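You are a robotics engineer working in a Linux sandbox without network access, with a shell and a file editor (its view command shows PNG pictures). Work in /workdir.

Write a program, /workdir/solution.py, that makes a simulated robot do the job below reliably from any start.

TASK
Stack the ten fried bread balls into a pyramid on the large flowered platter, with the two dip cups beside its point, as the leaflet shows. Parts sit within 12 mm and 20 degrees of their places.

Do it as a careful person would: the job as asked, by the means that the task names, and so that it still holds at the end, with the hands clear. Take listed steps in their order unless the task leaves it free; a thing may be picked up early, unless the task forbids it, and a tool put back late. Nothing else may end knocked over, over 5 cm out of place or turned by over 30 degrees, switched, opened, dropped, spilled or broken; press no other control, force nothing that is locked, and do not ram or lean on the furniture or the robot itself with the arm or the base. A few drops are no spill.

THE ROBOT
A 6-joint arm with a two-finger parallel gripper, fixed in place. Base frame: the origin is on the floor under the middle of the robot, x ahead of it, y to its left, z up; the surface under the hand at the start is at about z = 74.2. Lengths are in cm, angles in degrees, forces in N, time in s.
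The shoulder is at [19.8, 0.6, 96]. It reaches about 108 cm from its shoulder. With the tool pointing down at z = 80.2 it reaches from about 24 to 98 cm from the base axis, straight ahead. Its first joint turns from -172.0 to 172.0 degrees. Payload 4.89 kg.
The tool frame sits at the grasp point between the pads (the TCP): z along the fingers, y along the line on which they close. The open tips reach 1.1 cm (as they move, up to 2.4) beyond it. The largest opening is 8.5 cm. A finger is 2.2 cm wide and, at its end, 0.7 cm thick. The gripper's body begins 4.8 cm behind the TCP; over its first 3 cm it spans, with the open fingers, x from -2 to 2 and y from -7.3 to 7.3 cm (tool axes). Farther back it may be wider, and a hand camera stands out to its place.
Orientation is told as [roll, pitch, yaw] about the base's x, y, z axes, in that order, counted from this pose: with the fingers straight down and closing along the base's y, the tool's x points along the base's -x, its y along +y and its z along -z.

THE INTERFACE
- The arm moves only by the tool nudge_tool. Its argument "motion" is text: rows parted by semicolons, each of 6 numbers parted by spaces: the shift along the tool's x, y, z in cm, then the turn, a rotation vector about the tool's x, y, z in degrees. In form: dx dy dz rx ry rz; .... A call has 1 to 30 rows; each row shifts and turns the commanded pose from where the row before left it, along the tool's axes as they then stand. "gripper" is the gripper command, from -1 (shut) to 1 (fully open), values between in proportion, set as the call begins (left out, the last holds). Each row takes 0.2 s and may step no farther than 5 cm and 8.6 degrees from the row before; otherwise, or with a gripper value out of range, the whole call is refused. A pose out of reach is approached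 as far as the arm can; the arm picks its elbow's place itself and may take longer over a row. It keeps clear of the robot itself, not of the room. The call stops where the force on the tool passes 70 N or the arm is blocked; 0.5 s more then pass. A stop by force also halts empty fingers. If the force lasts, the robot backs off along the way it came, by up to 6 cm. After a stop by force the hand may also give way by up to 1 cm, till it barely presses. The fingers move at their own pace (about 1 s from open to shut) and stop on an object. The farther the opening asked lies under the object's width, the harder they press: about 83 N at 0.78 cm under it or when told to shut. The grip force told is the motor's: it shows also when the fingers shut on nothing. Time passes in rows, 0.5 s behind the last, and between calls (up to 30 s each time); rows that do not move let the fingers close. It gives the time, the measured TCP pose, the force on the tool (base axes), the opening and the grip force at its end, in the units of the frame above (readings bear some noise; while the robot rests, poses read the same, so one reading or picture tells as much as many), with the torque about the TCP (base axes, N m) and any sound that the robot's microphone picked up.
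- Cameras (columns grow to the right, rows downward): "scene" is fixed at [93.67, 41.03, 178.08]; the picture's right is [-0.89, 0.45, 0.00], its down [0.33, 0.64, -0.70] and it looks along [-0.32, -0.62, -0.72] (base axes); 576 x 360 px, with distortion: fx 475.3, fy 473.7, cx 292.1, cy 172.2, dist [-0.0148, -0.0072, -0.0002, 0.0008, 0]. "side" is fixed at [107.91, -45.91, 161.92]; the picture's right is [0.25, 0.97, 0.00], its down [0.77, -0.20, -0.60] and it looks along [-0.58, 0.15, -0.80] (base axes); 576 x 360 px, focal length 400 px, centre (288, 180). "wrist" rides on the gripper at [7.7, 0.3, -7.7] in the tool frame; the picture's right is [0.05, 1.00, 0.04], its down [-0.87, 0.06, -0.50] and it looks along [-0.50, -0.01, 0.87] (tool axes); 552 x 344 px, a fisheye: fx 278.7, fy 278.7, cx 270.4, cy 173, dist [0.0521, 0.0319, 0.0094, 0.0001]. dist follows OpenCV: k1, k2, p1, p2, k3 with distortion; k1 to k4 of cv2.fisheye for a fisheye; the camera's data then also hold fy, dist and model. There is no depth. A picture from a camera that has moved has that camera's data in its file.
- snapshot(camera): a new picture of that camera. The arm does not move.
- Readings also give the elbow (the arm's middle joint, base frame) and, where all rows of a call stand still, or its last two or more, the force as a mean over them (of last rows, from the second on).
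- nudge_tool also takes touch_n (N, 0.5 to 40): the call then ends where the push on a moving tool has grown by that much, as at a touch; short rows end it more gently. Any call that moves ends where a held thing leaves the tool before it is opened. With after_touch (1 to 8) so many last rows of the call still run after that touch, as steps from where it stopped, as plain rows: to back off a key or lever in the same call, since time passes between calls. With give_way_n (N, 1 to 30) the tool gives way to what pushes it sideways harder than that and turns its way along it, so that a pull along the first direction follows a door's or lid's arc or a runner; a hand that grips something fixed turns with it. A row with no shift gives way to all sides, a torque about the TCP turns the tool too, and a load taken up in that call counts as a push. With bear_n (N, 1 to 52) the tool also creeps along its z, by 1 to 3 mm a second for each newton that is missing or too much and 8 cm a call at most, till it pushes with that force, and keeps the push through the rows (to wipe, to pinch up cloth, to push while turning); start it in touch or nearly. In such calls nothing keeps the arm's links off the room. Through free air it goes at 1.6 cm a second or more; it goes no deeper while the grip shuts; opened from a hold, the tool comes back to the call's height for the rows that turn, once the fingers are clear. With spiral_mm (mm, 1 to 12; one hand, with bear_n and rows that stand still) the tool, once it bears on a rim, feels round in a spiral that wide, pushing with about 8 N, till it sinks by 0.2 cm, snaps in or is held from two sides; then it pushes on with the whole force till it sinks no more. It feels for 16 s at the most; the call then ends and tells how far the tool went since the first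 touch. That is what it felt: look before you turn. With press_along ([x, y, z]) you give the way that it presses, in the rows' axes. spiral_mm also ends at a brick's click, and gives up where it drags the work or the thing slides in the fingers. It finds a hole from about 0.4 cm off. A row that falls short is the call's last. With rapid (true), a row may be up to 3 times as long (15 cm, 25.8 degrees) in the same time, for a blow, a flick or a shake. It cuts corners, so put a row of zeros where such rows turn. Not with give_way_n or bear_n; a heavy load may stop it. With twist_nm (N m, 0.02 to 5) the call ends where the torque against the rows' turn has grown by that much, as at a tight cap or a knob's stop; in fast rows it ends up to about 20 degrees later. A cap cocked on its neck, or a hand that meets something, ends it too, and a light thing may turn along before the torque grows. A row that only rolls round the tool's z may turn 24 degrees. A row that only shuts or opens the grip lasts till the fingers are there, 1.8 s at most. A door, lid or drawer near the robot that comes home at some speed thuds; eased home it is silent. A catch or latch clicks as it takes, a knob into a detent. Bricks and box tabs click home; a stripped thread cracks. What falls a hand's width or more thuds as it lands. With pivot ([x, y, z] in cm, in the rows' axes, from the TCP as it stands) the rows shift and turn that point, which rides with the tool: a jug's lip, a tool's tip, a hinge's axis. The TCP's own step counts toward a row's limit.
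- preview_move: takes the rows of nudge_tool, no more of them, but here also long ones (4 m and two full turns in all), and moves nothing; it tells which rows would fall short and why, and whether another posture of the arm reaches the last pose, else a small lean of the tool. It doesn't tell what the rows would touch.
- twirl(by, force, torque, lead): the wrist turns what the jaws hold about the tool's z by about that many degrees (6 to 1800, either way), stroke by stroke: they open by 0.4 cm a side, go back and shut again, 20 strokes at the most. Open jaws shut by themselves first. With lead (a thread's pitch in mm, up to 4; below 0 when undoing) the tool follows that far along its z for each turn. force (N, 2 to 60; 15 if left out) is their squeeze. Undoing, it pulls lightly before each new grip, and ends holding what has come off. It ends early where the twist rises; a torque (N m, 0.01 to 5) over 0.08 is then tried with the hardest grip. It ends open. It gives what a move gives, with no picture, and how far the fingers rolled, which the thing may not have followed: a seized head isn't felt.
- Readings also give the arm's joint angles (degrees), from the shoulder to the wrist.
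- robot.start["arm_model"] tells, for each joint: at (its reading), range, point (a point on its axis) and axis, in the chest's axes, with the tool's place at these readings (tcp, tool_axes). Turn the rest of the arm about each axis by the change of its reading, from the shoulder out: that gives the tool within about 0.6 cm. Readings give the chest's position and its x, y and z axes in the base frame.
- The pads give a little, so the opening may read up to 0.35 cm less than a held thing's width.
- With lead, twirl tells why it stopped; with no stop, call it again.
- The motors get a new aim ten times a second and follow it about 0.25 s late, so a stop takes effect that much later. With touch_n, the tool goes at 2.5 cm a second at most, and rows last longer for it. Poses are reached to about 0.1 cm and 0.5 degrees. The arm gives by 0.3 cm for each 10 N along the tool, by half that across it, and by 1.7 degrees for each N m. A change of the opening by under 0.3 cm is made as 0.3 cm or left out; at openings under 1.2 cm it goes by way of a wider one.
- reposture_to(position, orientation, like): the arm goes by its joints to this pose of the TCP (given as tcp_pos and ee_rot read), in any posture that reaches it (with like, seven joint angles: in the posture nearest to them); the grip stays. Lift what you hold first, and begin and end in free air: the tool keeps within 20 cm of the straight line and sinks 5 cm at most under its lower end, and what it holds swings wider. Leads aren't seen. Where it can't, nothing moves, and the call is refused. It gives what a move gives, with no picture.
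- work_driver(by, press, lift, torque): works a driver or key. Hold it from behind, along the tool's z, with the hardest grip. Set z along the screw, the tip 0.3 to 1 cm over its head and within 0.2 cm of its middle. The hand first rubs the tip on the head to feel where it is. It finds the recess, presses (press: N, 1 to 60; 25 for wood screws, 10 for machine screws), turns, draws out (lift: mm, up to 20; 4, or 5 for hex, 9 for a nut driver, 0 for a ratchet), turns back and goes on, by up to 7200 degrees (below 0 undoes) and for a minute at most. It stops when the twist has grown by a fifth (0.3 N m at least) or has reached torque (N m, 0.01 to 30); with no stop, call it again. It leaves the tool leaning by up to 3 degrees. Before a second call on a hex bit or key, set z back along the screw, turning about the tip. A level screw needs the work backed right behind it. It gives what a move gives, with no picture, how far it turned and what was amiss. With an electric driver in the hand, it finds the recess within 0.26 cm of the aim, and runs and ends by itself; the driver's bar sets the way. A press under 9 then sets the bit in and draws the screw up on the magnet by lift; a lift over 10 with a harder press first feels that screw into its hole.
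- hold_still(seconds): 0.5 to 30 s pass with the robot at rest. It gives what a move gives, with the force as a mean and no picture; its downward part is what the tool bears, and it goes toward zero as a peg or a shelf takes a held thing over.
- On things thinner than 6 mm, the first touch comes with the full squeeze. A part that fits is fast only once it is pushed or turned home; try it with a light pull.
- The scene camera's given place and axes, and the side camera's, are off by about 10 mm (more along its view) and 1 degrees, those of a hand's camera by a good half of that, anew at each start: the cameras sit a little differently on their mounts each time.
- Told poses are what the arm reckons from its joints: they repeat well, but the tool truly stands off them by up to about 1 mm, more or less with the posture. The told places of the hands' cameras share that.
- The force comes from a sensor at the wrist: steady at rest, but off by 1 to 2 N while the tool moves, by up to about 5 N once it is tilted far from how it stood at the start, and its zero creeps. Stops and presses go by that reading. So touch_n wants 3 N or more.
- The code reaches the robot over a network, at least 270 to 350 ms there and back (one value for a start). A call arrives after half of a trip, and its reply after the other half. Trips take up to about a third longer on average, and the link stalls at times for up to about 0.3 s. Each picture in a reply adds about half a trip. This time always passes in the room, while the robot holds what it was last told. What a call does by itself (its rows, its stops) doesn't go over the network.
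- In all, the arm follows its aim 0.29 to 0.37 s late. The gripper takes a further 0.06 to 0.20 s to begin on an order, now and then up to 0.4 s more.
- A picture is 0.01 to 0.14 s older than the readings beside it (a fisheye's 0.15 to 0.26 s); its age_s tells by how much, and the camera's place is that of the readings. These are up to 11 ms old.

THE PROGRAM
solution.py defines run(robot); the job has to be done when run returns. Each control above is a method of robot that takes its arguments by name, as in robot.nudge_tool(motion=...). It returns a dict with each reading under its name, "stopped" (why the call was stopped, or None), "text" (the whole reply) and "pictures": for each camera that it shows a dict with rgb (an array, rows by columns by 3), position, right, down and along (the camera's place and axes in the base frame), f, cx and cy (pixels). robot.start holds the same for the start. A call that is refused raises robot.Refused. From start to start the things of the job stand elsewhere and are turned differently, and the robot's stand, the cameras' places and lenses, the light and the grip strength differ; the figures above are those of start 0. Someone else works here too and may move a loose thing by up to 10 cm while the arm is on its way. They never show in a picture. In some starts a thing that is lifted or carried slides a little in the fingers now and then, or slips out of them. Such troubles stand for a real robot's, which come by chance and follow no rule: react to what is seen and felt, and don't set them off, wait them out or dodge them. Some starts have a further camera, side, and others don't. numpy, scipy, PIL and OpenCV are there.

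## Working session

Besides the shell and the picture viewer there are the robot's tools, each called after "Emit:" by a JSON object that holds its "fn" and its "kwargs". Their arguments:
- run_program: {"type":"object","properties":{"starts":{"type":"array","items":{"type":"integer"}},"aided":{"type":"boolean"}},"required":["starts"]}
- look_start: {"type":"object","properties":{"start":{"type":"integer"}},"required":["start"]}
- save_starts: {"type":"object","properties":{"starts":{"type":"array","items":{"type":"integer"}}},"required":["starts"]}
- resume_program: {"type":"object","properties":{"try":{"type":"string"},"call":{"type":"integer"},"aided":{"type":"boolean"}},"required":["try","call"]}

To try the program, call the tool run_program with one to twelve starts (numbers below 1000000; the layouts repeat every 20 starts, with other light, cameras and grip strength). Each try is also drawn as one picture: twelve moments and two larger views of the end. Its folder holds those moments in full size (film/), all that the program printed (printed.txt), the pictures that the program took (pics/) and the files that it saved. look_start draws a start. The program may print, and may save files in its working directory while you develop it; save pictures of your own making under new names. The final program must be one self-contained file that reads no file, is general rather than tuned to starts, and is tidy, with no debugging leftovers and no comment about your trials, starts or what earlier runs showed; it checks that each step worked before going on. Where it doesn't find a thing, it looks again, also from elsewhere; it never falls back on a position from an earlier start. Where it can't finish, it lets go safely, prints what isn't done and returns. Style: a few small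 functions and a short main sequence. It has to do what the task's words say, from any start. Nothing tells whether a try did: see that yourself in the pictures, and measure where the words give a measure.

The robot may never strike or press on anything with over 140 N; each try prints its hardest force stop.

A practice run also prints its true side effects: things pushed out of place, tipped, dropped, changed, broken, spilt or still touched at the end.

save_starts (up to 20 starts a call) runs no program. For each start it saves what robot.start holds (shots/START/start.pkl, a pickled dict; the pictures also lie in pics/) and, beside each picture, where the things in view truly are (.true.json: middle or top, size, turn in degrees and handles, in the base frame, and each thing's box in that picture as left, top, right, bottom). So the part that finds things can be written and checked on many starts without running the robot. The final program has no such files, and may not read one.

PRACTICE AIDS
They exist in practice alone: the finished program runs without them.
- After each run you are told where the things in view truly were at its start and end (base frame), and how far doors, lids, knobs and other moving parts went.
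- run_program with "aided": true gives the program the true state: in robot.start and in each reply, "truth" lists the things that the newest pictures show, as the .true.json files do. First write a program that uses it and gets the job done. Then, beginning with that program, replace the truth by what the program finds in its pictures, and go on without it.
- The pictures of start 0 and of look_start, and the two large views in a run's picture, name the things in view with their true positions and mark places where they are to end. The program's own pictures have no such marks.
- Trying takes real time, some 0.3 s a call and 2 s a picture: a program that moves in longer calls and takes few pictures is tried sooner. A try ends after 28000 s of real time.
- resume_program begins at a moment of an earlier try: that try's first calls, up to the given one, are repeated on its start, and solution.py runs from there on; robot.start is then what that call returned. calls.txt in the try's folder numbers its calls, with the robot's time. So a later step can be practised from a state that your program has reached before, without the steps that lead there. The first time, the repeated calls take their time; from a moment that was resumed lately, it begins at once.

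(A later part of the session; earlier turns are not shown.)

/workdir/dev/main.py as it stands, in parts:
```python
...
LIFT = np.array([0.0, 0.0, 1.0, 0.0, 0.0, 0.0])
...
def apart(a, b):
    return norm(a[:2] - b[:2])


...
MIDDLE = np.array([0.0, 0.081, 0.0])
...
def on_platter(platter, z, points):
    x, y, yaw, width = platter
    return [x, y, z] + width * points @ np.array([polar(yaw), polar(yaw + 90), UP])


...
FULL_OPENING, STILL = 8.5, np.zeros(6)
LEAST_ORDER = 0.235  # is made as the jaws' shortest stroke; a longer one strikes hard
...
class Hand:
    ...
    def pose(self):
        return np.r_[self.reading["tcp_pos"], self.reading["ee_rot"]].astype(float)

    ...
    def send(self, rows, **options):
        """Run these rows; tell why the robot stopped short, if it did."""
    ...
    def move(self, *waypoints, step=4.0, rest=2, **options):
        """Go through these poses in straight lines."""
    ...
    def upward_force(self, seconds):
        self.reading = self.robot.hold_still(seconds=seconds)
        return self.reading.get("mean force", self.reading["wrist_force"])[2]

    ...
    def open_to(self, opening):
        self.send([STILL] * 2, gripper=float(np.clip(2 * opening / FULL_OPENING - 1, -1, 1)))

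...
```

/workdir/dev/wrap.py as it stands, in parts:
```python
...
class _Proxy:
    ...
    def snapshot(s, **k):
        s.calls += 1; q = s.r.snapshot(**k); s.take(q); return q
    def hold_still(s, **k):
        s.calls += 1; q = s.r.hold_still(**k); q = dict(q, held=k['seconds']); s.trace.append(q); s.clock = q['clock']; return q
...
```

```bash
cd /workdir && sed -n 380,760p dev/main.py
```

```text
        self.robot, self.reading, self.load = robot, robot.start, None
        camera = robot.start["pictures"]["wrist"]["position"]
        self.camera = attitude(self.pose).inv().apply(camera - self.pose[:3])

    @property
    def pose(self):
        return np.r_[self.reading["tcp_pos"], self.reading["ee_rot"]].astype(float)

    @property
    def opening(self):
        return self.reading["grip_width"]

    def send(self, rows, **options):
        """Run these rows; tell why the robot stopped short, if it did."""
        for first in range(0, len(rows), 30):
            motion = "; ".join(" ".join(f"{v:.4f}" for v in row) for row in rows[first:first + 30])
            self.reading = self.robot.nudge_tool(motion=motion, **options)
            if self.reading["stopped"]:
                break
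        return self.reading["stopped"]

    def move(self, *waypoints, step=4.0, rest=2, **options):
        """Go through these poses in straight lines."""
        corners = [within_range(pose) for pose in (self.pose, *waypoints)]
        path = corners[:1]
        for a, b in zip(corners, corners[1:]):
            count = int(max(norm((b - a)[:3]) / step, norm((b - a)[3:]) / 6.5)) + 1
            path += list(np.linspace(a, b, count + 1)[1:])
        rows = [np.r_[attitude(a).inv().apply((b - a)[:3]),
                      (attitude(a).inv() * attitude(b)).as_rotvec(degrees=True)]
                for a, b in zip(path, path[1:])]
        if self.send(rows + [STILL] * rest, **options):
            raise Setback(self.reading["stopped"])

    def travel(self, goal, clear_z):
        """Go up to `clear_z`, across and down. Tall things stand at the back, so cross in front."""
        near, far = sorted((self.pose, goal), key=lambda pose: apart(pose, SHOULDER))
        corner = np.r_[(SHOULDER + polar(bearing(far), apart(near, SHOULDER)))[:2], far[2:]]
        self.move(*[pose + LIFT * max(clear_z - pose[2], 0) for pose in (self.pose, corner, goal)], goal)

    def upward_force(self, seconds):
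        self.reading = self.robot.hold_still(seconds=seconds)
        return self.reading.get("mean force", self.reading["wrist_force"])[2]

    def touch_down(self, z):
        """Sink by millimetres to about this height, until the load is borne.

        A firm seat pushes back hard; one that gives way pushes with a force that ebbs at rest.
        """
        forces = [self.upward_force(0.5)]
        for _ in range(20):
            self.send([np.r_[attitude(self.pose).inv().apply(-0.1 * UP), 0, 0, 0], STILL])
            forces.append(self.upward_force(1.5))
            height = self.pose[2] - z
            if height < -0.4 or forces[-1] - min(forces[-3:]) > 1.3 + 2 * max(height, 0):
                return
            if height < 0.3 and forces[-1] - self.upward_force(5) > 0.07 + 0.2 * height:
                return

    def open_to(self, opening):
        self.send([STILL] * 2, gripper=float(np.clip(2 * opening / FULL_OPENING - 1, -1, 1)))

    def grip_force(self):
        forces = []
        for _ in range(3):
            self.reading = self.robot.hold_still(seconds=0.5)
            forces.append(self.reading["grip_force"])
        return np.median(forces)

    def grip_gently(self, width):
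        """Close on a soft thing stroke by stroke, until it is held, far short of a dent."""
        self.open_to(width + 0.42)
        self.open_to(self.opening - LEAST_ORDER)
        for enough in (2.1, 1.3, 1.0):
            self.open_to(self.opening - LEAST_ORDER)
            if self.grip_force() > enough:
                return True
        return False

    def grip_firmly(self, width):
        for squeeze in (-0.15, 0.2, 0.5):
            self.open_to(width - squeeze)
        return self.grip_force() > 8

    def holds(self):
        if self.load and self.grip_force() < 0.4:
            self.load = None
        return self.load is not None

    def let_go(self, width):
        """Ease the fingers off a thing of this width, and open them fully only above it."""
        self.load = None
        for _ in range(4):
            if self.opening < width + 0.35:
                self.open_to(self.opening + LEAST_ORDER)
        self.move(self.pose + 5 * LIFT, step=1.5, rest=1)
        self.open_to(FULL_OPENING)


# ---------------------------------------------------------------- what is where

class Scene:
    """What has been seen, and the ways of looking for it."""

    def __init__(self, hand):
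        self.hand, self.mount, self.calibrated = hand, np.zeros(6), False
        self.level = ROUGH_COUNTER_Z + 2.6  # of the middle of a ball on a plate, until it is measured
        self.size = 4.4  # of a ball or cup, likewise
        self.platter = self.ball_hue = None
        self.loose, self.served = {kind: [] for kind in SHAPES}, {kind: [] for kind in SHAPES}
        self.filled, self.plate_spots, self.setbacks = set(), [], 0

    @property
    def floor(self):
        return self.level - self.size / 2

    @property
    def sway(self):
        """After setbacks in a row, things are viewed and grasped from other sides."""
        return (0, 0, 1, -1)[self.setbacks % 4]

    def point(self, at):
        return on_platter(self.platter, self.level, at)

    def is_served(self, centre):
        x, y, yaw, width = self.platter
        return rim_share(np.array([polar(yaw), polar(yaw + 90)]) @ (centre - [x, y, 0]) / width) < 1

    def view(self, camera="wrist"):
        picture = self.hand.robot.snapshot(camera=camera)["pictures"][camera]
        return View(picture, self.mount * (camera == "wrist"))

    def viewpoint(self, target, distance, turn=0, pitch=12):
        angles = (0, pitch - 7 * self.sway, bearing(target) + turn)
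        return pose_for(target, self.hand.camera + distance * SIGHT, angles)

    def look(self, pose):
        self.hand.travel(pose, self.level + 14)
        return self.view()

    def outlines(self, view, kind, raised=0.0):
        shape = SHAPES[kind]
        z = self.level + raised + shape.height * self.size
        return spot(view, shape.tints, z, shape.radius * self.size)

    def see(self, view, kind, raised=0.0, share=0.4):
        return [patch.centre for patch in self.outlines(view, kind, raised)
                if patch.share >= share and has_colour(kind, patch.hue, self.ball_hue)]

    def sweep(self, about):
        """Views of the counter to both sides of a point."""
        spread = 12 + 4 * self.sway
        for side, inward in ((3, 0), (1, 0), (-1, 0), (-3, 0), (-3, 20), (-1, 20), (1, 20), (3, 20)):
            target = SHOULDER + polar(bearing(about) + side * spread, max(apart(about, SHOULDER) - inward, 30))
            yield self.look(self.viewpoint(np.r_[target[:2], self.level], 40))

    def glances(self):
        for camera in self.hand.robot.start["pictures"]:
            yield self.view(camera)
        yield from self.sweep(SHOULDER + polar(bearing(self.hand.pose), 55))

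    def find_platter(self):
        for glance in self.glances():
            score, rough = search_platter(glance, self.floor)
            if score > 0.5 and apart(rough, SHOULDER) < WRIST_REACH:
                view = self.look(self.viewpoint(np.r_[rough[:2], self.level], 38, pitch=5))
                score, platter = fit_platter(view, self.floor, search_platter(view, self.floor)[1])
                if score > 0.55:
                    self.platter = platter
                    return
        raise Setback("the platter is not to be seen")

    def gather(self, views, kind):
        """The things of a kind off the platter on which two views agree."""
        seen = [centre for view in views for centre in self.see(view, kind, share=0.55)]
        things = []
        while seen:
            group = max(([c for c in seen if apart(c, seed) < 2.2] for seed in seen), key=len)
            if len(group) < 2:
                break
            things.append(np.median(group, 0))
            seen = [centre for centre in seen if apart(centre, things[-1]) > 3.2]
        return [centre for centre in things if not self.is_served(centre)]

    def calibrate(self, views):
        """Learn the balls' colour, and from views round them their height and the camera's mount."""
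        hues = [patch.hue for view in views for patch in self.outlines(view, "ball") if patch.share > 0.6]
        self.ball_hue = np.median(hues, 0) if hues else None
        balls = np.array(self.gather(views, "ball") if hues else [])
        if len(balls) < 3:
            raise Setback("the balls are not to be seen")
        nearest = min(balls, key=lambda ball: apart(ball, SHOULDER))
        plate = balls[norm(balls - nearest, axis=1) < 20].mean(0)
        stations = ((26, -70, 0), (22, -30, 15), (24, 0, -20), (30, 35, 10), (22, 70, -5))
        views = views + [self.look(self.viewpoint(plate, *station)) for station in stations]
        sightings = []
        for view in views:
            seen = np.reshape(self.see(view, "ball", share=0.6), (-1, 3))
            gaps = norm(seen[:, None] - balls, axis=2)
            known = gaps.min(1) < 2.5
            sightings.append((view, gaps.argmin(1)[known], view.pixels(seen[known])))

        def misses(x):
            centres = np.c_[x[7:].reshape(-1, 2), np.full(len(balls), x[6])]
            for view in views:
                view.remount(x[:6])
            errors = [(view.pixels(centres[which]) - at).ravel() for view, which, at in sightings]
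            return np.concatenate(errors + [0.3 * x[:6]])

        guess = np.r_[self.mount, self.level, balls[:, :2].ravel()]
        fit = least_squares(misses, guess, loss="soft_l1", f_scale=0.4).x
        if np.percentile(np.abs(misses(fit)), 80) > 1 or sum(len(s[1]) for s in sightings[-5:]) < 10:
            raise Setback("the views of the balls disagree")
        shadow = 0.2  # an outline takes in a little of the dark under the ball
        self.mount, self.level, self.calibrated = fit[:6], fit[6] + shadow, True

    def survey(self):
        self.find_platter()
        views = list(self.sweep(self.platter))
        if not self.calibrated:
            self.size = BALL_SIZE * self.platter[3]
            self.calibrate(views)
        self.loose = {kind: self.gather(views, kind) for kind in SHAPES}
        self.plate_spots = self.plate_spots or list(self.loose["ball"])

    def inspect(self):
        """Measure the platter and all that is on it."""
        pose = self.viewpoint(self.point(MIDDLE / 2), 27)
        aside = np.r_[polar(pose[5] + 90, 2.5), 0, 0, 0]
        left, right = self.look(pose + aside), self.look(pose - aside)
        match, platter = fit_platter(left, self.floor, self.platter)
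        if match < 0.55:
            raise Setback("the platter has moved")
        self.platter, self.size = platter, BALL_SIZE * platter[3]
        balls = spheres(relief(left, right, self.point(np.zeros(3)), self.ball_hue), self.size / 2)
        seen = {"ball": [ball for ball in balls  # only in the pyramid can a ball lie high
                         if ball[2] < self.level + 1.5 or apart(ball, self.point(MIDDLE)) < 1.5 * self.size]}
        for kind in ("red cup", "green cup"):
            seen[kind] = self.see(left, kind, 0.5) or self.see(right, kind, 0.5)
        self.served = {kind: list(filter(self.is_served, seen[kind])) for kind in SHAPES}

    def empty_places(self):
        self.filled = set()
        for i, place in enumerate(PLACES):
            at = self.point(place.at)
            if any(apart(c, at) < place.slack and abs(c[2] - at[2]) < 0.8 for c in self.served[place.kind]):
                self.filled.add(i)
        for i, place in reversed(list(enumerate(PLACES))):
            if i in self.filled and place.at[2] > 0:
                self.filled |= place.needs  # what bears a ball is there, though hidden
            elif not place.needs <= self.filled:
                self.filled.discard(i)  # a corner would be in the fingers' way
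        return [place for i, place in enumerate(PLACES) if i not in self.filled]

    def strays(self, kind):
        """The things of a kind that are on the platter but not in a place."""
        places = [self.point(PLACES[i].at) for i in self.filled]
        return [c for c in self.served[kind] if all(norm(c - at) > self.size / 2 for at in places)]

    def spare_place(self, load):
        """Where a load can be left: a ball on a free spot of a plate, a cup where it came from."""
        things = sum(self.loose.values(), [])
        free = [at for at in self.plate_spots if all(apart(at, thing) > 1.2 * self.size for thing in things)]
        if load.kind != "ball" or not free:
            return load.origin
        return min(free, key=lambda at: (apart(at, SHOULDER) > WRIST_REACH - 2, apart(at, self.hand.pose)))


# ---------------------------------------------------------------- moving things

def best_grasp(scene, kind, centre):
    """The grasp that leaves the hand most room, with its camera toward the robot: (room, pose)."""
    things = sum([*scene.loose.values(), *scene.served.values()], [])
    others = np.reshape([thing for thing in things if norm(thing - centre) > scene.size / 2], (-1, 3))

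    def room(pose):
        outline = pose[:3] + attitude(pose).apply(np.vstack([HAND_OUTLINE, scene.hand.camera + 2 * UP]))
        gaps = norm(outline[:, None] - others, axis=2) - scene.size / 2
        return min(gaps.min(initial=1.2), outline[:, 2].min() - scene.floor + 0.5)

    turns = sorted(range(-90, 90, 6), key=lambda turn: abs(turn - 30 * scene.sway))
    poses = [pose_for(centre, SHAPES[kind].hold * UP, (0, 0, bearing(scene.platter) + turn)) for turn in turns]
    best = max(poses, key=room)
    return room(best), best


def measure(scene, kind, centre):
    """Look straight down on a loose thing, for its exact centre."""
    for seen in scene.see(scene.look(scene.viewpoint(centre, 18, pitch=15)), kind):
        if apart(seen, centre) < 2.0:
            return seen
    raise Setback(f"the {kind} is not where it was")


def is_still_there(scene, kind, centre):
    view, shape = scene.view(), SHAPES[kind]
    patches = [trace(view, tint, centre, shape.radius * scene.size) for tint in shape.tints]
    return any(patch and patch.share > 0.35 and apart(patch.centre, centre) < 0.7 for patch in patches)


def pick_up(hand, scene, kind, centre):
    """Bring the fingertips just over a thing, see that it is still there, and take hold of it."""
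    shape, loose = SHAPES[kind], not scene.is_served(centre)
    _, grasp = best_grasp(scene, kind, centre)
    hand.open_to(scene.size + 1.3)
    over = grasp + (shape.top * scene.size + 2.6 - shape.hold) * LIFT
    hand.travel(over, grasp[2] + 6 if loose else scene.level + 14)
    if loose and not is_still_there(scene, kind, centre):
        raise Setback(f"the {kind} has moved")
    hand.move(grasp + 0.3 * LIFT, step=1.0, touch_n=5)
    hand.move(grasp)
    grip = hand.grip_gently if kind == "ball" else hand.grip_firmly
    if not grip(scene.size):
        raise Setback(f"the fingers missed the {kind}")
    hand.load = Load(kind, centre, shape.hold * UP, grasp)
    scene.loose[kind] = [other for other in scene.loose[kind] if apart(other, centre) > 2.0]


def carry(hand, scene, *waypoints):
    """Bring the load over the last waypoint, just high enough to clear what lies on the way."""
    size, shape, start = scene.size, SHAPES[hand.load.kind], hand.pose
    if hand.load.kind == "ball" and not scene.is_served(start[:3]):
        home = min([*scene.plate_spots, waypoints[0]], key=lambda at: apart(at, start))
        waypoints = (np.r_[home[:2], start[2:]], *waypoints)  # the clear way back for a runaway
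    corners = [within_range(pose) for pose in (start, *waypoints)]
    path = np.vstack([np.linspace(a, b, int(apart(a, b) / 2) + 2) for a, b in zip(corners, corners[1:])])
    balls = scene.served["ball"] + scene.loose["ball"]
    rims = scene.level + SHAPES["red cup"].height * size
    for pose in path:
        tops = [ball[2] + size / 2 for ball in balls if apart(ball, pose) < 1.75 * size]
        pose[2] = max(tops, default=rims) + 1.3 + shape.foot * size + shape.hold
    hand.move(*path, step=2.2)


def set_down(hand, scene, pose):
    hand.move(np.r_[pose[:2], hand.pose[2], pose[3:]], pose + 1.0 * LIFT, step=1.0, touch_n=5)
    hand.move(pose + 0.55 * LIFT, step=0.2)
    hand.touch_down(pose[2])
    hand.let_go(scene.size)


def put_aside(hand, scene):
    """Leave the load on a spare place, turned only about the upright."""
    load, centre = hand.load, scene.spare_place(hand.load)
    pose = pose_for(centre, load.offset, load.grasp[3:] + UP * (bearing(centre) - bearing(load.origin)))
    carry(hand, scene, pose)
    set_down(hand, scene, pose)
    scene.loose[load.kind].append(centre)


def serve(hand, scene, place):
    """Put the load in its place, unless it has slid or the platter has moved on the way."""
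    load, gripped = hand.load, scene.view()
    yaw = scene.platter[2] + place.heading
    if load.kind == "ball":
        route, yaw = [place.at], nearest_turn(yaw, bearing(scene.platter), 180)
    else:
        route = [place.at * [1, 2.5, 1], place.at]  # from the front, clear of the pyramid
    poses = [pose_for(scene.point(at), load.offset, (0, 0, yaw)) for at in route]
    carry(hand, scene, *poses)
    view = scene.view()
    if load.kind == "ball" and has_slid(gripped, view, hand.pose[:3] - load.offset):
        raise Setback("the ball has slid in the fingers")
    if platter_has_moved(view, scene.floor, scene.platter):
        raise Setback("the platter has moved")
    set_down(hand, scene, poses[-1])


def fill(hand, scene, place):
    """Make one move toward filling a place. Strays go first, so that the platter is clear."""
    kind, strays = place.kind, scene.strays(place.kind)
    if strays:
        centre = max(strays, key=lambda stray: stray[2] + best_grasp(scene, kind, stray)[0])
    elif scene.loose[kind]:
        centre = measure(scene, kind, min(scene.loose[kind], key=lambda thing: apart(thing, SHOULDER)))
    else:
        raise Setback(f"no {kind} is to be seen")
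    pick_up(hand, scene, kind, centre)
    leaning = norm(hand.load.grasp[3:5]) > 0.5
    if leaning or len(strays) > 1:
        put_aside(hand, scene)
```

```bash
cd /workdir && cat dev/wrap.py; cat dev/lg.sh; cat dev/sum.sh; cat dev/chk.py
```

```text
# ======== dev wrapper
import sys, time, traceback, contextlib
np.set_printoptions(precision=2, suppress=True, linewidth=200)
_T = dict(things=[], platter=None, n=0, D=None)
def _things(nm): return [t for t in _T['things'] if nm in t['name']]
_NM = {'ball': 'bread ball', 'red cup': 'tomato', 'green cup': 'mint'}
def _near(kind, p):
    L = _things(_NM[kind])
    if not L: return np.full(3, np.nan), None
    c = lambda t: np.array(t['centre'], float) if kind == 'ball' else np.r_[t['centre'][:2], t['foot_top_z'][1]]
    t = min(L, key=lambda t: norm(c(t) - p)); return c(t), t['tilt']
class _Proxy:
    def __init__(s, r): s.r = r; s.start = r.start; s.Refused = r.Refused; s.calls = 0; s.take(r.start); s.trace = []
    def take(s, q):
        T = q.get('truth')
        if T:
            _T['things'] = T['things'] if isinstance(T, dict) else T
            for t in _things('flowered'): _T['platter'] = np.array([*t['centre'][:2], t['yaw'], t['size'][0]])
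            for t in _things('bread ball'): _T['D'] = t['size'][0]
    def snapshot(s, **k):
        s.calls += 1; q = s.r.snapshot(**k); s.take(q); return q
    def hold_still(s, **k):
        s.calls += 1; q = s.r.hold_still(**k); q = dict(q, held=k['seconds']); s.trace.append(q); s.clock = q['clock']; return q
    def nudge_tool(s, **k):
        s.calls += 1; q = s.r.nudge_tool(**k); s.trace.append(dict(q, asked=k.get('gripper'))); s.clock = q['clock']
        snd = [l for l in q['text'].split('\n') if 'sound' in l.lower() or 'heard' in l.lower()]
        if snd: print('   SOUND', s.calls, snd)
        return q
def _after(owner, name, hook):
    f = owner[name] if isinstance(owner, dict) else getattr(owner, name)
    def g(*a, **k):
        _P.trace = []
        out = f(*a, **k)
        try: hook(out, *a, **k)
        except Exception: traceback.print_exc(file=sys.stdout)
        return out
    owner.__setitem__(name, g) if isinstance(owner, dict) else setattr(owner, name, g)
def _h_survey(o, s):
    print('SURVEY call', _P.calls, {k: len(v) for k, v in s.loose.items()}, 'level %.2f' % s.level, 'mount', s.mount, 'hue', s.ball_hue)
def _h_inspect(o, s):
    E = [min([c - s.point(PLACES[i].at) for c in s.served[PLACES[i].kind]], key=norm) for i in sorted(s.filled)]
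    print('INSPECT call', _P.calls, 't %.0f' % _P.clock, 'filled', len(s.filled), 'strays', [np.round(c, 1).tolist() for k in SHAPES for c in s.strays(k)],
          'off', ' '.join('%.0f' % (10 * norm(e[:2])) if norm(e) < 2 else '-' for e in E), 'platter', s.platter)
def _h_measure(o, s, kind, centre):
    print('   look', kind, 'shift', (o - centre)[:2])
def _h_trace(o, v, kind, c, r):
    if sys._getframe(2).f_code.co_name in ('is_still_there', '<listcomp>') and kind != 'ruddy crust': print('   last', o and '%.2f/%.2f' % (apart(o.centre, c), o.share))
def _h_close(o, h, w):
    print('   grip', ' '.join('%.2f%s' % (q['grip_width'] - w, '!' if q['stopped'] else '') for q in _P.trace if q.get('asked') is not None),
          'F %.1f' % np.mean([q['grip_force'] for q in _P.trace[-4:]]), 'max', max(q['grip_force'] for q in _P.trace), 'pose', h.pose, 'r %.1f' % apart(h.pose, SHOULDER))
def _h_down(o, h, z):
    Q = [q for q in _P.trace if 'held' in q]; f = lambda q: q.get('mean force', q['wrist_force'])[2]
    print('   down call', _P.calls, ''.join('(%.2f)' % (f(q) - f(p)) if q['held'] > 2 else ' %.2f:%.1f' % (q['tcp_pos'][2] - z, f(q) - f(Q[0])) for p, q in zip(Q, Q[1:])), 'gf', Q[-1]['grip_force'])
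_run = run
def run(robot):
    global _P
    _P = _Proxy(robot)
    if not _T['n']:
        _T['n'] = 1; G = globals()
        _after(Scene, 'survey', _h_survey); _after(Scene, 'empty_places', _h_inspect); _after(G, 'measure', _h_measure); _after(G, 'trace', _h_trace)
        _after(Hand, 'grip_gently', _h_close); _after(Hand, 'grip_firmly', _h_close); _after(Hand, 'touch_down', _h_down)
    t0 = time.process_time()
    with open('log.txt', 'w') as f, contextlib.redirect_stdout(f):
        try: _run(_P)
        except Exception: traceback.print_exc(file=sys.stdout)
        print('END calls', _P.calls, 'cpu %.0f' % (time.process_time() - t0))
#!/bin/bash
sed -E 's/; the commanded pos.*//; s/mount.*//; s/platter \[.*//; s/ +/ /g; s/look (ball|red cup|green cup) shift.*//; s/^ last.*//; s/pose \[.*\] r/r/' /workdir/runs/$1/log.txt | tr '\n' ' ' | sed -E 's/ +/ /g; s/INSPECT call/\nI/g' | sed -n "$2"
#!/bin/bash
for d in /workdir/runs/$1_start*; do f=$d/log.txt; echo "== $(basename $d) $(tail -2 $f | cut -c1-50| tr '\n' ' ')"; grep -oE "(Looking again|Trouble|SOUND|Traceback).*" $f | cut -c1-80 | sed 's/Looking again//' | tr '\n' ';'; python3 - $f <<'Q'
import re,sys
t=open(sys.argv[1]).read()
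print(' filled',*re.findall(r'filled (\d+)',t))
print('   F',*['%s%s'%(a,'/'+b if float(b)>float(a)+2 else '') for a,b in re.findall(r'F ([\d.]+) max ([\d.]+)',t)],'sq',*re.findall(r'sq ([\d.-]+)',t)[-1:],'!',t.count('!'))
L=[tuple(map(float,x)) for x in re.findall(r'last ([\d.]+)/([\d.]+)',t)]
print('   last max %.2f min share %.2f'%(max(a for a,b in L),min(b for a,b in L)),'down',*re.findall(r'(\S+) gf',t))
Q
done
"""usage: chk.py start 'px py yaw' 'x y z; ... (10 balls, red, green)'"""
import sys,json,glob,numpy as np
from scipy.optimize import linear_sum_assignment as lsa
from main import *
def chk(start,plat,things):
    W=None
    for f in glob.glob(f'/workdir/shots/{start%20}/pics/*.true.json')+glob.glob(f'/workdir/shots/{start%20+20}/pics/*.true.json'):
        T=json.load(open(f)); T=T['things'] if isinstance(T,dict) else T
        W=next((t['size'][0] for t in T if 'flowered' in t['name']),W)
    P=np.array([x.split() for x in things.split(';')],float); p=(*map(float,plat.split()),W)
    z0=P[:10,2].min(); at=np.array([q.at for q in PLACES]); at[:10,:2]=MIDDLE[:2]+(at[:10,:2]-MIDDLE[:2])*.176/SPACING; at[:10,2]*=.1275/LAYER_RISE
    G=on_platter(p,z0,at); C=norm(P[:10,None]-G[:10],axis=2); i,j=lsa(C.T)
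    print(start,'balls mm',np.round(10*C.T[i,j]).astype(int),'cups mm',np.round(10*norm((P[10:]-G[10:])[:,:2],axis=1)).astype(int))
for l in sys.stdin:
    if l.strip(): a,b,c=l.split('|'); chk(int(a),b,c)
```

```bash
cd /workdir && sed -n 760,810p dev/main.py; bash dev/lg.sh 036_start44 '1,24p'
```

```text
        put_aside(hand, scene)
    else:
        serve(hand, scene, place)


def empty_hand(hand, scene):
    if hand.holds():
        put_aside(hand, scene)
    elif hand.opening < FULL_OPENING - 1:
        hand.let_go(scene.size)


def withdraw(hand, scene):
    """End with the hand empty and well above everything."""
    for _ in range(3):
        try:
            empty_hand(hand, scene)
            return hand.move(hand.pose + LIFT * max(scene.level + 28 - hand.pose[2], 0))
        except (Setback, hand.robot.Refused) as trouble:
            print("Trouble in withdrawing:", trouble)


def run(robot):
    hand = Hand(robot)
    scene, empty = Scene(hand), PLACES
    for move in range(MOST_MOVES):
        try:
            if move == 0 or scene.setbacks:
                empty_hand(hand, scene)
                scene.survey()
            scene.inspect()
            empty = scene.empty_places()
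            if empty:
                fill(hand, scene, empty[0])
            scene.setbacks = 0
        except (Setback, robot.Refused) as trouble:
            print("Looking again:", trouble)
            scene.setbacks += 1
        if not empty or scene.setbacks == MOST_SETBACKS:
            break
    withdraw(hand, scene)
    if empty:
        print("Not done. Not in place:", ", ".join(place.kind for place in empty))
    else:
        print("The pyramid and both cups are in place.")
SURVEY call 30 {'ball': 10, 'red cup': 1, 'green cup': 1} level 76.40 
I 34 t 77 filled 0 strays [] off grip 0.43 0.12 -0.17 -0.41 F 2.9 max 3.2 r 47.8 down call 82 0.46:-0.3 0.35:-0.2 0.25:-0.1(0.01) 0.12:0.9(0.00) 0.12:0.9(0.05) 0.05:1.8(-0.08) -0.10:1.9(-0.04) -0.14:2.1(-0.04) -0.33:1.6(-0.06) gf 2.3 
I 91 t 209 filled 1 strays [] off 1 grip 0.43 0.12 -0.17 -0.41 F 3.3 max 3.6 r 48.0 DROP at [ 41.43 -30.77 81.71] Looking again: the ball has slid in the fingers SURVEY call 136 {'ball': 9, 'red cup': 1, 'green cup': 1} level 76.40 
I 140 t 303 filled 1 strays [] off 1 grip 0.43 0.14 -0.12 -0.36 F 3.5 max 3.6 r 51.2 down call 176 0.43:-0.1 0.29:0.0(-0.02) 0.19:0.0(0.03) 0.19:0.1(-0.03) 0.11:2.0 gf 3.8 
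I 185 t 400 filled 2 strays [] off 1 1 grip 0.38 0.12 -0.17 -0.46 F 3.3 max 3.5 r 54.6 down call 217 0.37:-0.4 0.37:-0.4 0.27:-0.4(0.03) 0.23:1.9 gf 2.9 
I 226 t 481 filled 3 strays [] off 1 1 1 grip 0.43 0.12 -0.17 -0.41 F 2.8 max 3.3 r 55.4 Looking again: the ball has slid in the fingers DROP at [ 53.79 -25.06 81.8 ] down call 276 0.44:0.1 0.36:0.1 0.28:0.1(0.01) 0.17:0.3(0.00) 0.07:-0.1(-0.01) -0.05:-0.0(0.01) -0.15:0.3(-0.02) -0.26:0.5(-0.03) gf 0.2 SURVEY call 297 {'ball': 6, 'red cup': 1, 'green cup': 1} level 76.40 
I 301 t 647 filled 3 strays [[61.9, -19.5, 76.7]] off 1 0 1 grip 0.43 0.14 -0.12 -0.36 F 3.3 max 3.6 r 59.3 down call 327 0.52:0.0 0.38:0.2 0.35:3.0 gf 3.3 
I 336 t 712 filled 4 strays [] off 0 0 1 1 grip 0.37 0.11 -0.18 -0.42 F 3.6 max 3.9 r 59.1 down call 369 0.40:0.0 0.29:0.2(-0.03) 0.20:1.0(-0.03) 0.18:3.4 gf 3.4 
I 378 t 798 filled 5 strays [] off 2 1 1 1 1 grip 0.48 0.19 -0.10 -0.36 F 2.1 max 2.8 r 61.0 down call 411 0.49:-0.1 0.40:0.0 0.27:0.4(-0.01) 0.22:1.6(-0.13) gf 2.2 
I 420 t 883 filled 6 strays [] off 1 1 1 2 2 1 grip 0.43 0.12 -0.17 -0.41 F 2.7 max 2.9 r 65.7 down call 456 0.47:-0.1 0.34:0.0 0.25:0.7(-0.08) 0.15:0.2(-0.01) 0.06:0.9(-0.18) gf 2.3 
I 465 t 979 filled 7 strays [] off 1 0 1 - 1 0 1 grip 0.48 0.14 -0.12 -0.36 F 2.8 max 3.2 r 66.8 DROP at [65.8 6.35 81.73] Looking again: the ball has slid in the fingers SURVEY call 510 {'ball': 3, 'red cup': 1, 'green cup': 1} level 76.40 
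I 514 t 1070 filled 7 strays [] off 1 2 1 - 1 2 1 grip 0.38 0.12 -0.17 -0.41 F 3.6 max 3.8 r 60.1 down call 544 0.43:0.7 0.36:0.7 0.27:0.6(-0.29) gf 3.7 
I 553 t 1146 filled 8 strays [] off - 3 1 - 2 2 1 1 grip 0.42 0.11 -0.18 -0.42 F 3.0 max 3.2 r 74.0 down call 593 0.39:-0.1 0.28:0.1(-0.01) 0.16:-0.0(-0.01) 0.16:0.0(0.02) 0.05:0.2(-0.01) -0.06:1.0(-0.24) gf 2.4 
I 602 t 1259 filled 9 strays [] off - - - - - 2 1 1 0 grip 0.43 0.12 -0.12 -0.36 F 3.5 max 3.7 r 74.6 down call 638 0.45:-0.3 0.36:-0.1 0.23:-0.2(0.01) 0.12:-0.0(-0.03) 0.02:-0.0(-0.13) gf 3.8 
I 647 t 1353 filled 4 strays [[60.0, -14.3, 80.7], [57.8, -22.9, 76.6], [68.1, -9.5, 76.4], [57.8, -18.4, 76.3], [63.8, -11.4, 76.2]] off - 2 0 0 grip 0.46 0.17 -0.26 F 2.5 max 2.5 r 55.9 down call 675 0.46:0.0 0.34:0.2 0.34:0.2 0.24:-0.1(0.01) 0.11:0.2(0.02) 0.06:2.2 gf 2.2 
I 684 t 1434 filled 7 strays [[57.8, -23.0, 76.6], [68.1, -9.5, 76.4]] off 2 2 0 2 2 3 1 grip 0.47 0.18 -0.11 -0.35 F 1.9 max 2.4 r 56.7 down call 718 0.41:-0.0 0.41:-0.0 0.28:0.1(0.00) 0.17:0.0(0.00) 0.08:0.6(0.02) 0.01:0.7(-0.12) gf 1.5 
I 727 t 1532 filled 7 strays [[68.0, -9.4, 76.5]] off 2 3 3 3 3 3 1 grip 0.42 0.13 -0.13 -0.37 F 3.3 max 3.6 r 62.6 Looking again: the ball has slid in the fingers down call 764 0.45:0.2 0.35:-0.1 0.23:-0.0(0.00) 0.15:1.5(-0.07) 0.04:1.0(-0.11) gf 2.9 SURVEY call 788 {'ball': 3, 'red cup': 1, 'green cup': 1} level 76.40 
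I 792 t 1671 filled 7 strays [] off 4 3 4 5 3 1 1 grip 0.38 0.12 -0.17 -0.41 F 3.8 max 4.1 r 47.2 down call 825 0.50:0.0 0.39:0.0 0.26:0.3(-0.06) 0.16:0.8(-0.11) gf 3.2 
I 834 t 1759 filled 8 strays [] off 2 2 - - 3 1 2 1 grip 0.43 0.12 -0.17 -0.41 F 2.8 max 3.2 r 55.7 down call 870 0.44:-0.4 0.31:-0.3 0.20:-0.5(0.01) 0.20:-0.5(-0.01) 0.08:-0.4(-0.09) gf 2.7 
I 879 t 1854 filled 9 strays [] off - - - 4 2 2 2 2 1 grip 0.43 0.12 -0.17 -0.46 F 2.5 max 2.7 r 59.4 Looking again: the ball has slid in the fingers down call 910 0.44:-0.3 0.40:2.0 gf 3.1 SURVEY call 934 {'ball': 1, 'red cup': 1, 'green cup': 1} level 76.40 
I 938 t 1967 filled 9 strays [] off - - - 3 3 2 2 2 1 grip 0.42 0.13 -0.13 -0.42 F 3.0 max 3.3 r 47.8 down call 980 0.48:0.2 0.37:0.3 0.24:0.3(0.00) 0.15:0.4(0.00) 0.15:0.4(0.02) 0.04:0.5(-0.07) -0.08:0.5(-0.13) gf 3.0 
I 989 t 2079 filled 4 strays [[57.5, -18.2, 76.3], [63.9, -11.4, 76.6], [56.3, -22.7, 76.5], [60.1, -14.2, 76.7], [63.6, -17.3, 76.3], [67.9, -9.5, 76.5]] off 6 14 7 5 grip 0.41 0.10 -0.14 -0.38 F 3.1 max 3.3 r 55.3 down call 1025 0.42:0.3 0.32:0.2 0.32:0.2 0.20:0.1(-0.03) 0.07:0.3(0.02) -0.04:0.3(0.01) -0.12:0.7(-0.07) gf 3.1 
I 1034 t 2182 filled 4 strays [[60.1, -14.4, 76.6], [57.7, -18.1, 76.2], [63.7, -11.3, 76.4], [63.9, -17.5, 76.2], [67.9, -9.7, 76.3]] off 6 13 6 4 grip 0.47 0.18 -0.11 -0.35 F 2.9 max 3.2 r 62.7 down call 1080 0.41:0.1 0.28:0.5(-0.02) 0.28:0.4(0.02) 0.13:0.2(0.01) 0.01:0.3(-0.01) -0.10:0.3(0.01) -0.19:0.3(0.01) -0.19:0.3(-0.02) -0.30:1.4(-0.01) -0.39:1.7 gf 3.1 
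I 1089 t 2318 filled 4 strays [[60.1, -14.4, 76.6], [63.6, -17.4, 76.3], [63.6, -11.4, 76.5], [57.6, -18.3, 76.3]] off 5 13 6 4 grip 0.42 0.13 -0.13 -0.54 F 4.4 max 4.9 r 60.2 down call 1124 0.54:0.0 0.43:-0.3 0.31:-0.5 0.20:-0.4(-0.01) 0.08:0.1(-0.02) -0.04:0.0(0.03) -0.06:3.1 gf 4.5 
```

```bash
cd /workdir && cat dev/x1.py; echo ------; cat dev/x6.py; echo -----; sed -n 600,650p runs/036_start44/calls.txt | cut -c1-200; cat dev/ed.py; cat dev/pics.py
```

```text
np.set_printoptions(precision=2, suppress=True, linewidth=200)
def run(robot):
    h=Hand.__new__(Hand); h.robot=robot; h.reading=robot.start
    h.move(h.pose+1.2*LIFT)
    for k in range(16):
        h.send([np.r_[0,0,.1,0,0,0]]+[STILL]*12); a=h.reading['mean force'][2]
        q=robot.hold_still(seconds=1); r=robot.hold_still(seconds=4)
        if k==0: print(q['text'][:400])
        print('%.2f'%h.pose[2],a,[x.get('mean force',x['wrist_force'])[2] for x in (q,r)])
------

def run(robot):
    import contextlib
    with open('log.txt','w') as f, contextlib.redirect_stdout(f): _x(robot)
def _x(robot):
    h=Hand(robot); s=Scene(h); s.survey(); s.inspect(); D=s.size; print('D %.2f'%D, robot.start['grip_width'])
    balls=sorted(s.loose['ball'],key=lambda b:apart(b,SHOULDER))
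    for b,ask in zip(balls,(.195,.21,.225,.24,.195,.21,.225,.24)):
        try: b=measure(s,'ball',b)
        except Setback: continue
        p=best_grasp(s,'ball',b)[1]; h.open_to(D+1.3); h.travel(p,p[2]+6); out='%.3f'%ask
        for start in (.3,.37,.44,.51,.3):
            h.open_to(D+1.1); h.open_to(D+start); out+=' |'
            for i in range(4):
                h.open_to(h.opening-ask); r=h.reading; bad=r['stopped']
                if h.opening<D or bad:
                    f=np.mean([robot.hold_still(seconds=.5)['grip_force'],r['grip_force']]); out+=' %.0f%s:%.1f'%(100*(D-h.opening),'!' if bad else '',f)
                    if f>2.4 or bad: break
        print(out); h.let_go(D)
    h.move(h.pose+25*LIFT)
-----
600 1256.4 s snapshot
601 1259.0 s nudge_tool
602 1259.4 s snapshot
603 1264.6 s nudge_tool
604 1265.1 s snapshot
605 1267.2 s nudge_tool
606 1270.4 s nudge_tool
607 1270.8 s snapshot
608 1273.7 s nudge_tool
609 1275.4 s nudge_tool
610 1277.0 s nudge_tool
611 1278.4 s nudge_tool
612 1279.8 s nudge_tool
613 1281.2 s hold_still
614 1282.6 s hold_still
615 1284.0 s hold_still
616 1285.5 s nudge_tool
617 1287.0 s hold_still
618 1288.4 s hold_still
619 1289.8 s hold_still
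620 1290.1 s snapshot
621 1296.6 s nudge_tool
622 1297.0 s snapshot
623 1299.3 s nudge_tool
624 1301.3 s nudge_tool
625 1302.7 s hold_still
626 1304.1 s nudge_tool
627 1306.4 s hold_still
628 1307.8 s nudge_tool
629 1310.2 s hold_still
630 1311.7 s nudge_tool
631 1314.1 s hold_still
632 1319.9 s hold_still
633 1321.3 s nudge_tool
634 1323.7 s hold_still
635 1329.5 s hold_still
636 1330.9 s nudge_tool
637 1333.3 s hold_still
638 1339.2 s hold_still
639 1340.6 s nudge_tool
640 1342.0 s nudge_tool
641 1343.4 s nudge_tool
642 1345.4 s nudge_tool
643 1347.4 s nudge_tool
644 1350.4 s nudge_tool
645 1350.8 s snapshot
646 1353.3 s nudge_tool
647 1353.7 s snapshot
648 1356.3 s nudge_tool
649 1359.1 s nudge_tool
650 1361.8 s nudge_tool
s=open('/workdir/dev/main.py').read()
def rep(a,b,n=1):
    global s
    assert s.count(a)==n,(s.count(a),a)
    s=s.replace(a,b)
def between(a,b,new):
    global s
    i=s.index(a); j=s.index(b,i) if b else len(s)
    s=s[:i]+new+s[j:]
def save(): open('/workdir/dev/main.py','w').write(s)
import json,glob,numpy as np,cv2
from PIL import Image
def index(run):
    d=f'/workdir/runs/{run}'
    calls=[int(l.split()[0]) for l in open(d+'/calls.txt') if 'snapshot' in l]
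    files=sorted([f for f in glob.glob(d+'/pics/*.png') if not f.split('/')[-1].startswith('000_')],key=lambda f:int(f.split('/')[-1].split('_')[0]))
    return dict(zip(calls[-len(files):] if len(files)<len(calls) and 0 else calls,files))
def pic(run,call):
    I=index(run); c=max(k for k in I if k<=call); f=I[c]
    p=json.load(open(f[:-4]+'.json')); p['rgb']=np.array(Image.open(f).convert('RGB')); return p
def sheet(items,cols=3,out='/workdir/dev/z.jpg'):
    ims=[]
    for run,c in items:
        im=cv2.resize(pic(run,c)['rgb'],(552,344)); cv2.putText(im,f'{run[4:]} {c}',(4,16),0,.55,(255,255,0),2); ims.append(im)
    while len(ims)%cols: ims.append(ims[0]*0)
    Image.fromarray(np.vstack([np.hstack(ims[i:i+cols]) for i in range(0,len(ims),cols)])).save(out,quality=85)
```

```bash
cd /workdir
cat > dev/xh.py <<'E'

np.set_printoptions(precision=2, suppress=True, linewidth=200)
class XH:
    def __init__(s, robot):
        s.r=robot; h=s.h=Hand.__new__(Hand); h.robot=robot; h.load=None; h.reading=robot.hold_still(seconds=.5); s.ref=None
    def balls(s):
        T=s.r.snapshot(camera='wrist')['truth']; T=T['things'] if isinstance(T,dict) else T
        for t in T:
            if 'flowered' in t['name']: s.plat=np.array([*t['centre'][:2],t['yaw'],t['size'][0]])
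        return {t['name']:t for t in T if 'bread ball' in t['name']}
    def show(s, tag):
        B=s.balls(); c=on_platter(s.plat,0,MIDDLE)
        if s.ref is None:
            s.ref={}; s.z0=min(t['centre'][2] for t in B.values())
        for n,t in sorted(B.items(),key=lambda nt:(round(nt[1]['centre'][2]/3),-apart(np.array(nt[1]['centre']),c))):
            if n not in s.ref:
                p=s.ref[n]=np.array(t['centre'],float); d=p-c
                print('  ',n[-3:],'r %.2f a %.0f z %.2f tilt %s yaw %s'%(norm(d[:2]),(np.degrees(np.arctan2(d[1],d[0]))-s.plat[2])%360,p[2],t['tilt'],t['yaw']),t['size'])
        h=s.h; f=h.reading.get('mean force',h.reading['wrist_force'])
        print(tag,'z %.2f w %.2f F'%(h.pose[2],h.opening),np.array(f),' '.join('%.0f/%.0f'%(100*(apart(np.array(B[n]['centre']),c)-apart(p,c)),100*(B[n]['centre'][2]-p[2])) if n in B else '-' for n,p in s.ref.items()))
E
cat > dev/x7.py <<'E'
def run(robot):
    x=XH(robot); h=x.h; x.show('start'); print(h.pose)
    for i in range(3):
        h.open_to(h.opening+LEAST_ORDER); x.show('open')
    for i in range(2):
        h.upward_force(5); x.show('wait')
    h.move(h.pose+5*LIFT,step=1.5,rest=1); x.show('up')
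    h.upward_force(15); x.show('wait')
E
cat dev/main.py dev/xh.py dev/x7.py > solution.py
```

```text
(no output)
```

Emit:
{"fn": "resume_program", "kwargs": {"try": "036_start44", "call": 638, "aided": true}}

```text
start 44: the program ran to its end; ended at 1379 s after 16 calls; force stops 0; side effects: none; picture: runs/037_start44/film.png
truly, at the start (base frame, cm): fried bread ball middle [37.9, -44.2, 76.3], turned 83.0 degrees; fried bread ball middle [70.4, 12.8, 76.3], turned -130.0 degrees; fried bread ball middle [46.5, -43.0, 76.3], turned 60.0 degrees; fried bread ball middle [79.1, 14.5, 76.3], turned 69.0 degrees; fried bread ball middle [47.3, -36.8, 76.3], turned 38.0 degrees; fried bread ball middle [76.3, 22.8, 76.3], turned 50.0 degrees; fried bread ball middle [41.5, -32.0, 76.3], turned 140.0 degrees; fried bread ball middle [69.4, 21.2, 76.3], turned -136.0 degrees; fried bread ball middle [35.1, -38.1, 76.3], turned 108.0 degrees; fried bread ball middle [64.9, 15.8, 76.3], turned -93.0 degrees; tomato sauce cup middle [51.3, 11.0, 75.3], turned -134.0 degrees; mint chutney cup middle [27.1, -27.2, 75.3], turned -121.0 degrees; steel draining plate middle [72.0, 18.2, 74.4], turned 50.0 degrees
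truly, at the end (base frame, cm): fried bread ball middle [55.3, -14.2, 76.4], turned 108.0 degrees; fried bread ball middle [57.6, -18.2, 76.4], turned 146.0 degrees; fried bread ball middle [68.1, -9.5, 76.6], turned 86.0 degrees; fried bread ball middle [60.1, -14.1, 76.4], turned 33.0 degrees; fried bread ball middle [57.6, -22.7, 76.5], turned -166.0 degrees; fried bread ball middle [56.6, -11.1, 79.7], turned 20.0 degrees; fried bread ball middle [63.5, -17.4, 76.5], turned 109.0 degrees; fried bread ball middle [63.8, -11.4, 76.4], turned -85.0 degrees; fried bread ball middle [59.4, -9.5, 76.4], turned 6.0 degrees; fried bread ball middle [54.0, -9.0, 76.4], turned -135.0 degrees; tomato sauce cup middle [51.3, 11.0, 75.3], turned -134.0 degrees; mint chutney cup middle [27.1, -27.2, 75.3], turned -121.0 degrees; large flowered platter middle [57.0, -11.6, 74.6], turned -131.0 degrees; platter leaflet middle [84.3, -26.5, 87.9], turned -124.0 degrees; steel draining plate middle [43.2, -39.6, 74.4], turned 41.0 degrees; steel draining plate middle [72.0, 18.2, 74.4], turned 50.0 degrees
   all r 5.68 a 269 z 76.40 tilt 0 yaw -131.0 [4.6, 4.6, 4.5]
start z 85.31 w 4.20 F [-0.26  0.46 -0.67] 0/0
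[ 58.8  -13.14  85.31   0.3    0.1  -41.3 ]
open z 85.30 w 4.51 F [-0.06  0.32 -0.33] 7/0
open z 85.36 w 4.80 F [ 0.17  0.39 -0.17] 57/0
open z 85.36 w 5.09 F [ 0.25  0.46 -0.12] 57/0
wait z 85.36 w 5.09 F [ 0.26  0.47 -0.09] 57/0
wait z 85.36 w 5.09 F [ 0.26  0.51 -0.09] 57/0
up z 90.34 w 5.09 F [ 0.2  0.6 -0.3] 57/0
wait z 90.33 w 5.09 F [ 0.16  0.57 -0.42] 57/0
```

```bash
cd /workdir && cat > dev/xh.py <<'E'

np.set_printoptions(precision=2, suppress=True, linewidth=200)
class XH:
    def __init__(s, robot):
        s.r=robot; h=s.h=Hand.__new__(Hand); h.robot=robot; h.load=None; h.reading=robot.hold_still(seconds=.5); s.ref=None
    def balls(s):
        B={}
        for cam in ('scene',):
            T=s.r.snapshot(camera=cam)['truth']; T=T['things'] if isinstance(T,dict) else T
            for t in T:
                if 'flowered' in t['name']: s.plat=np.array([*t['centre'][:2],t['yaw'],t['size'][0]])
                if 'bread ball' in t['name']: B[tuple(t['centre'])]=t
        return list(B.values())
    def show(s, tag):
        B=s.balls(); c=on_platter(s.plat,0,MIDDLE); P=lambda t:np.array(t['centre'],float)
        B=[t for t in B if apart(P(t),c)<13]
        if s.ref is None:
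            s.ref=[]
            for t in sorted(B,key=lambda t:(round((t['centre'][2]-min(P(u)[2] for u in B))/3.5),-round(apart(P(t),c)/2.7))):
                p=P(t); s.ref.append(p); d=p-c
                print('   r %.2f a %.0f z %.2f tilt %s'%(norm(d[:2]),(np.degrees(np.arctan2(d[1],d[0]))-s.plat[2])%360,p[2],t['tilt']),end=';')
            print(t['size'], s.plat); s.last=list(s.ref)
        out=[]
        for i,p in enumerate(s.ref):
            t=min(B,key=lambda t:norm(P(t)-s.last[i])); q=P(t)
            if norm(q-s.last[i])>2: out.append('-'); continue
            s.last[i]=q; out.append('%.0f/%.0f/%d'%(100*(apart(q,c)-apart(p,c)),100*(q[2]-p[2]),t['tilt']))
        h=s.h; f=h.reading.get('mean force',h.reading['wrist_force'])
        print(tag,'z %.2f w %.2f F'%(h.pose[2],h.opening),np.array(f),' '.join(out))
E
cat > dev/x7.py <<'E'
def run(robot):
    x=XH(robot); h=x.h; x.show('start')
    for i in range(4):
        h.send([np.r_[0,0,.1,0,0,0],STILL]); a=h.upward_force(1.5); b=h.upward_force(5); x.show('down %.2f %.2f'%(a,b))
    for i in range(3):
        h.open_to(h.opening+LEAST_ORDER); x.show('open')
    h.move(h.pose+5*LIFT,step=1.5,rest=1); x.show('up')
    h.upward_force(15); x.show('wait')
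E
cat dev/main.py dev/xh.py dev/x7.py > solution.py
```

```text
(no output)
```

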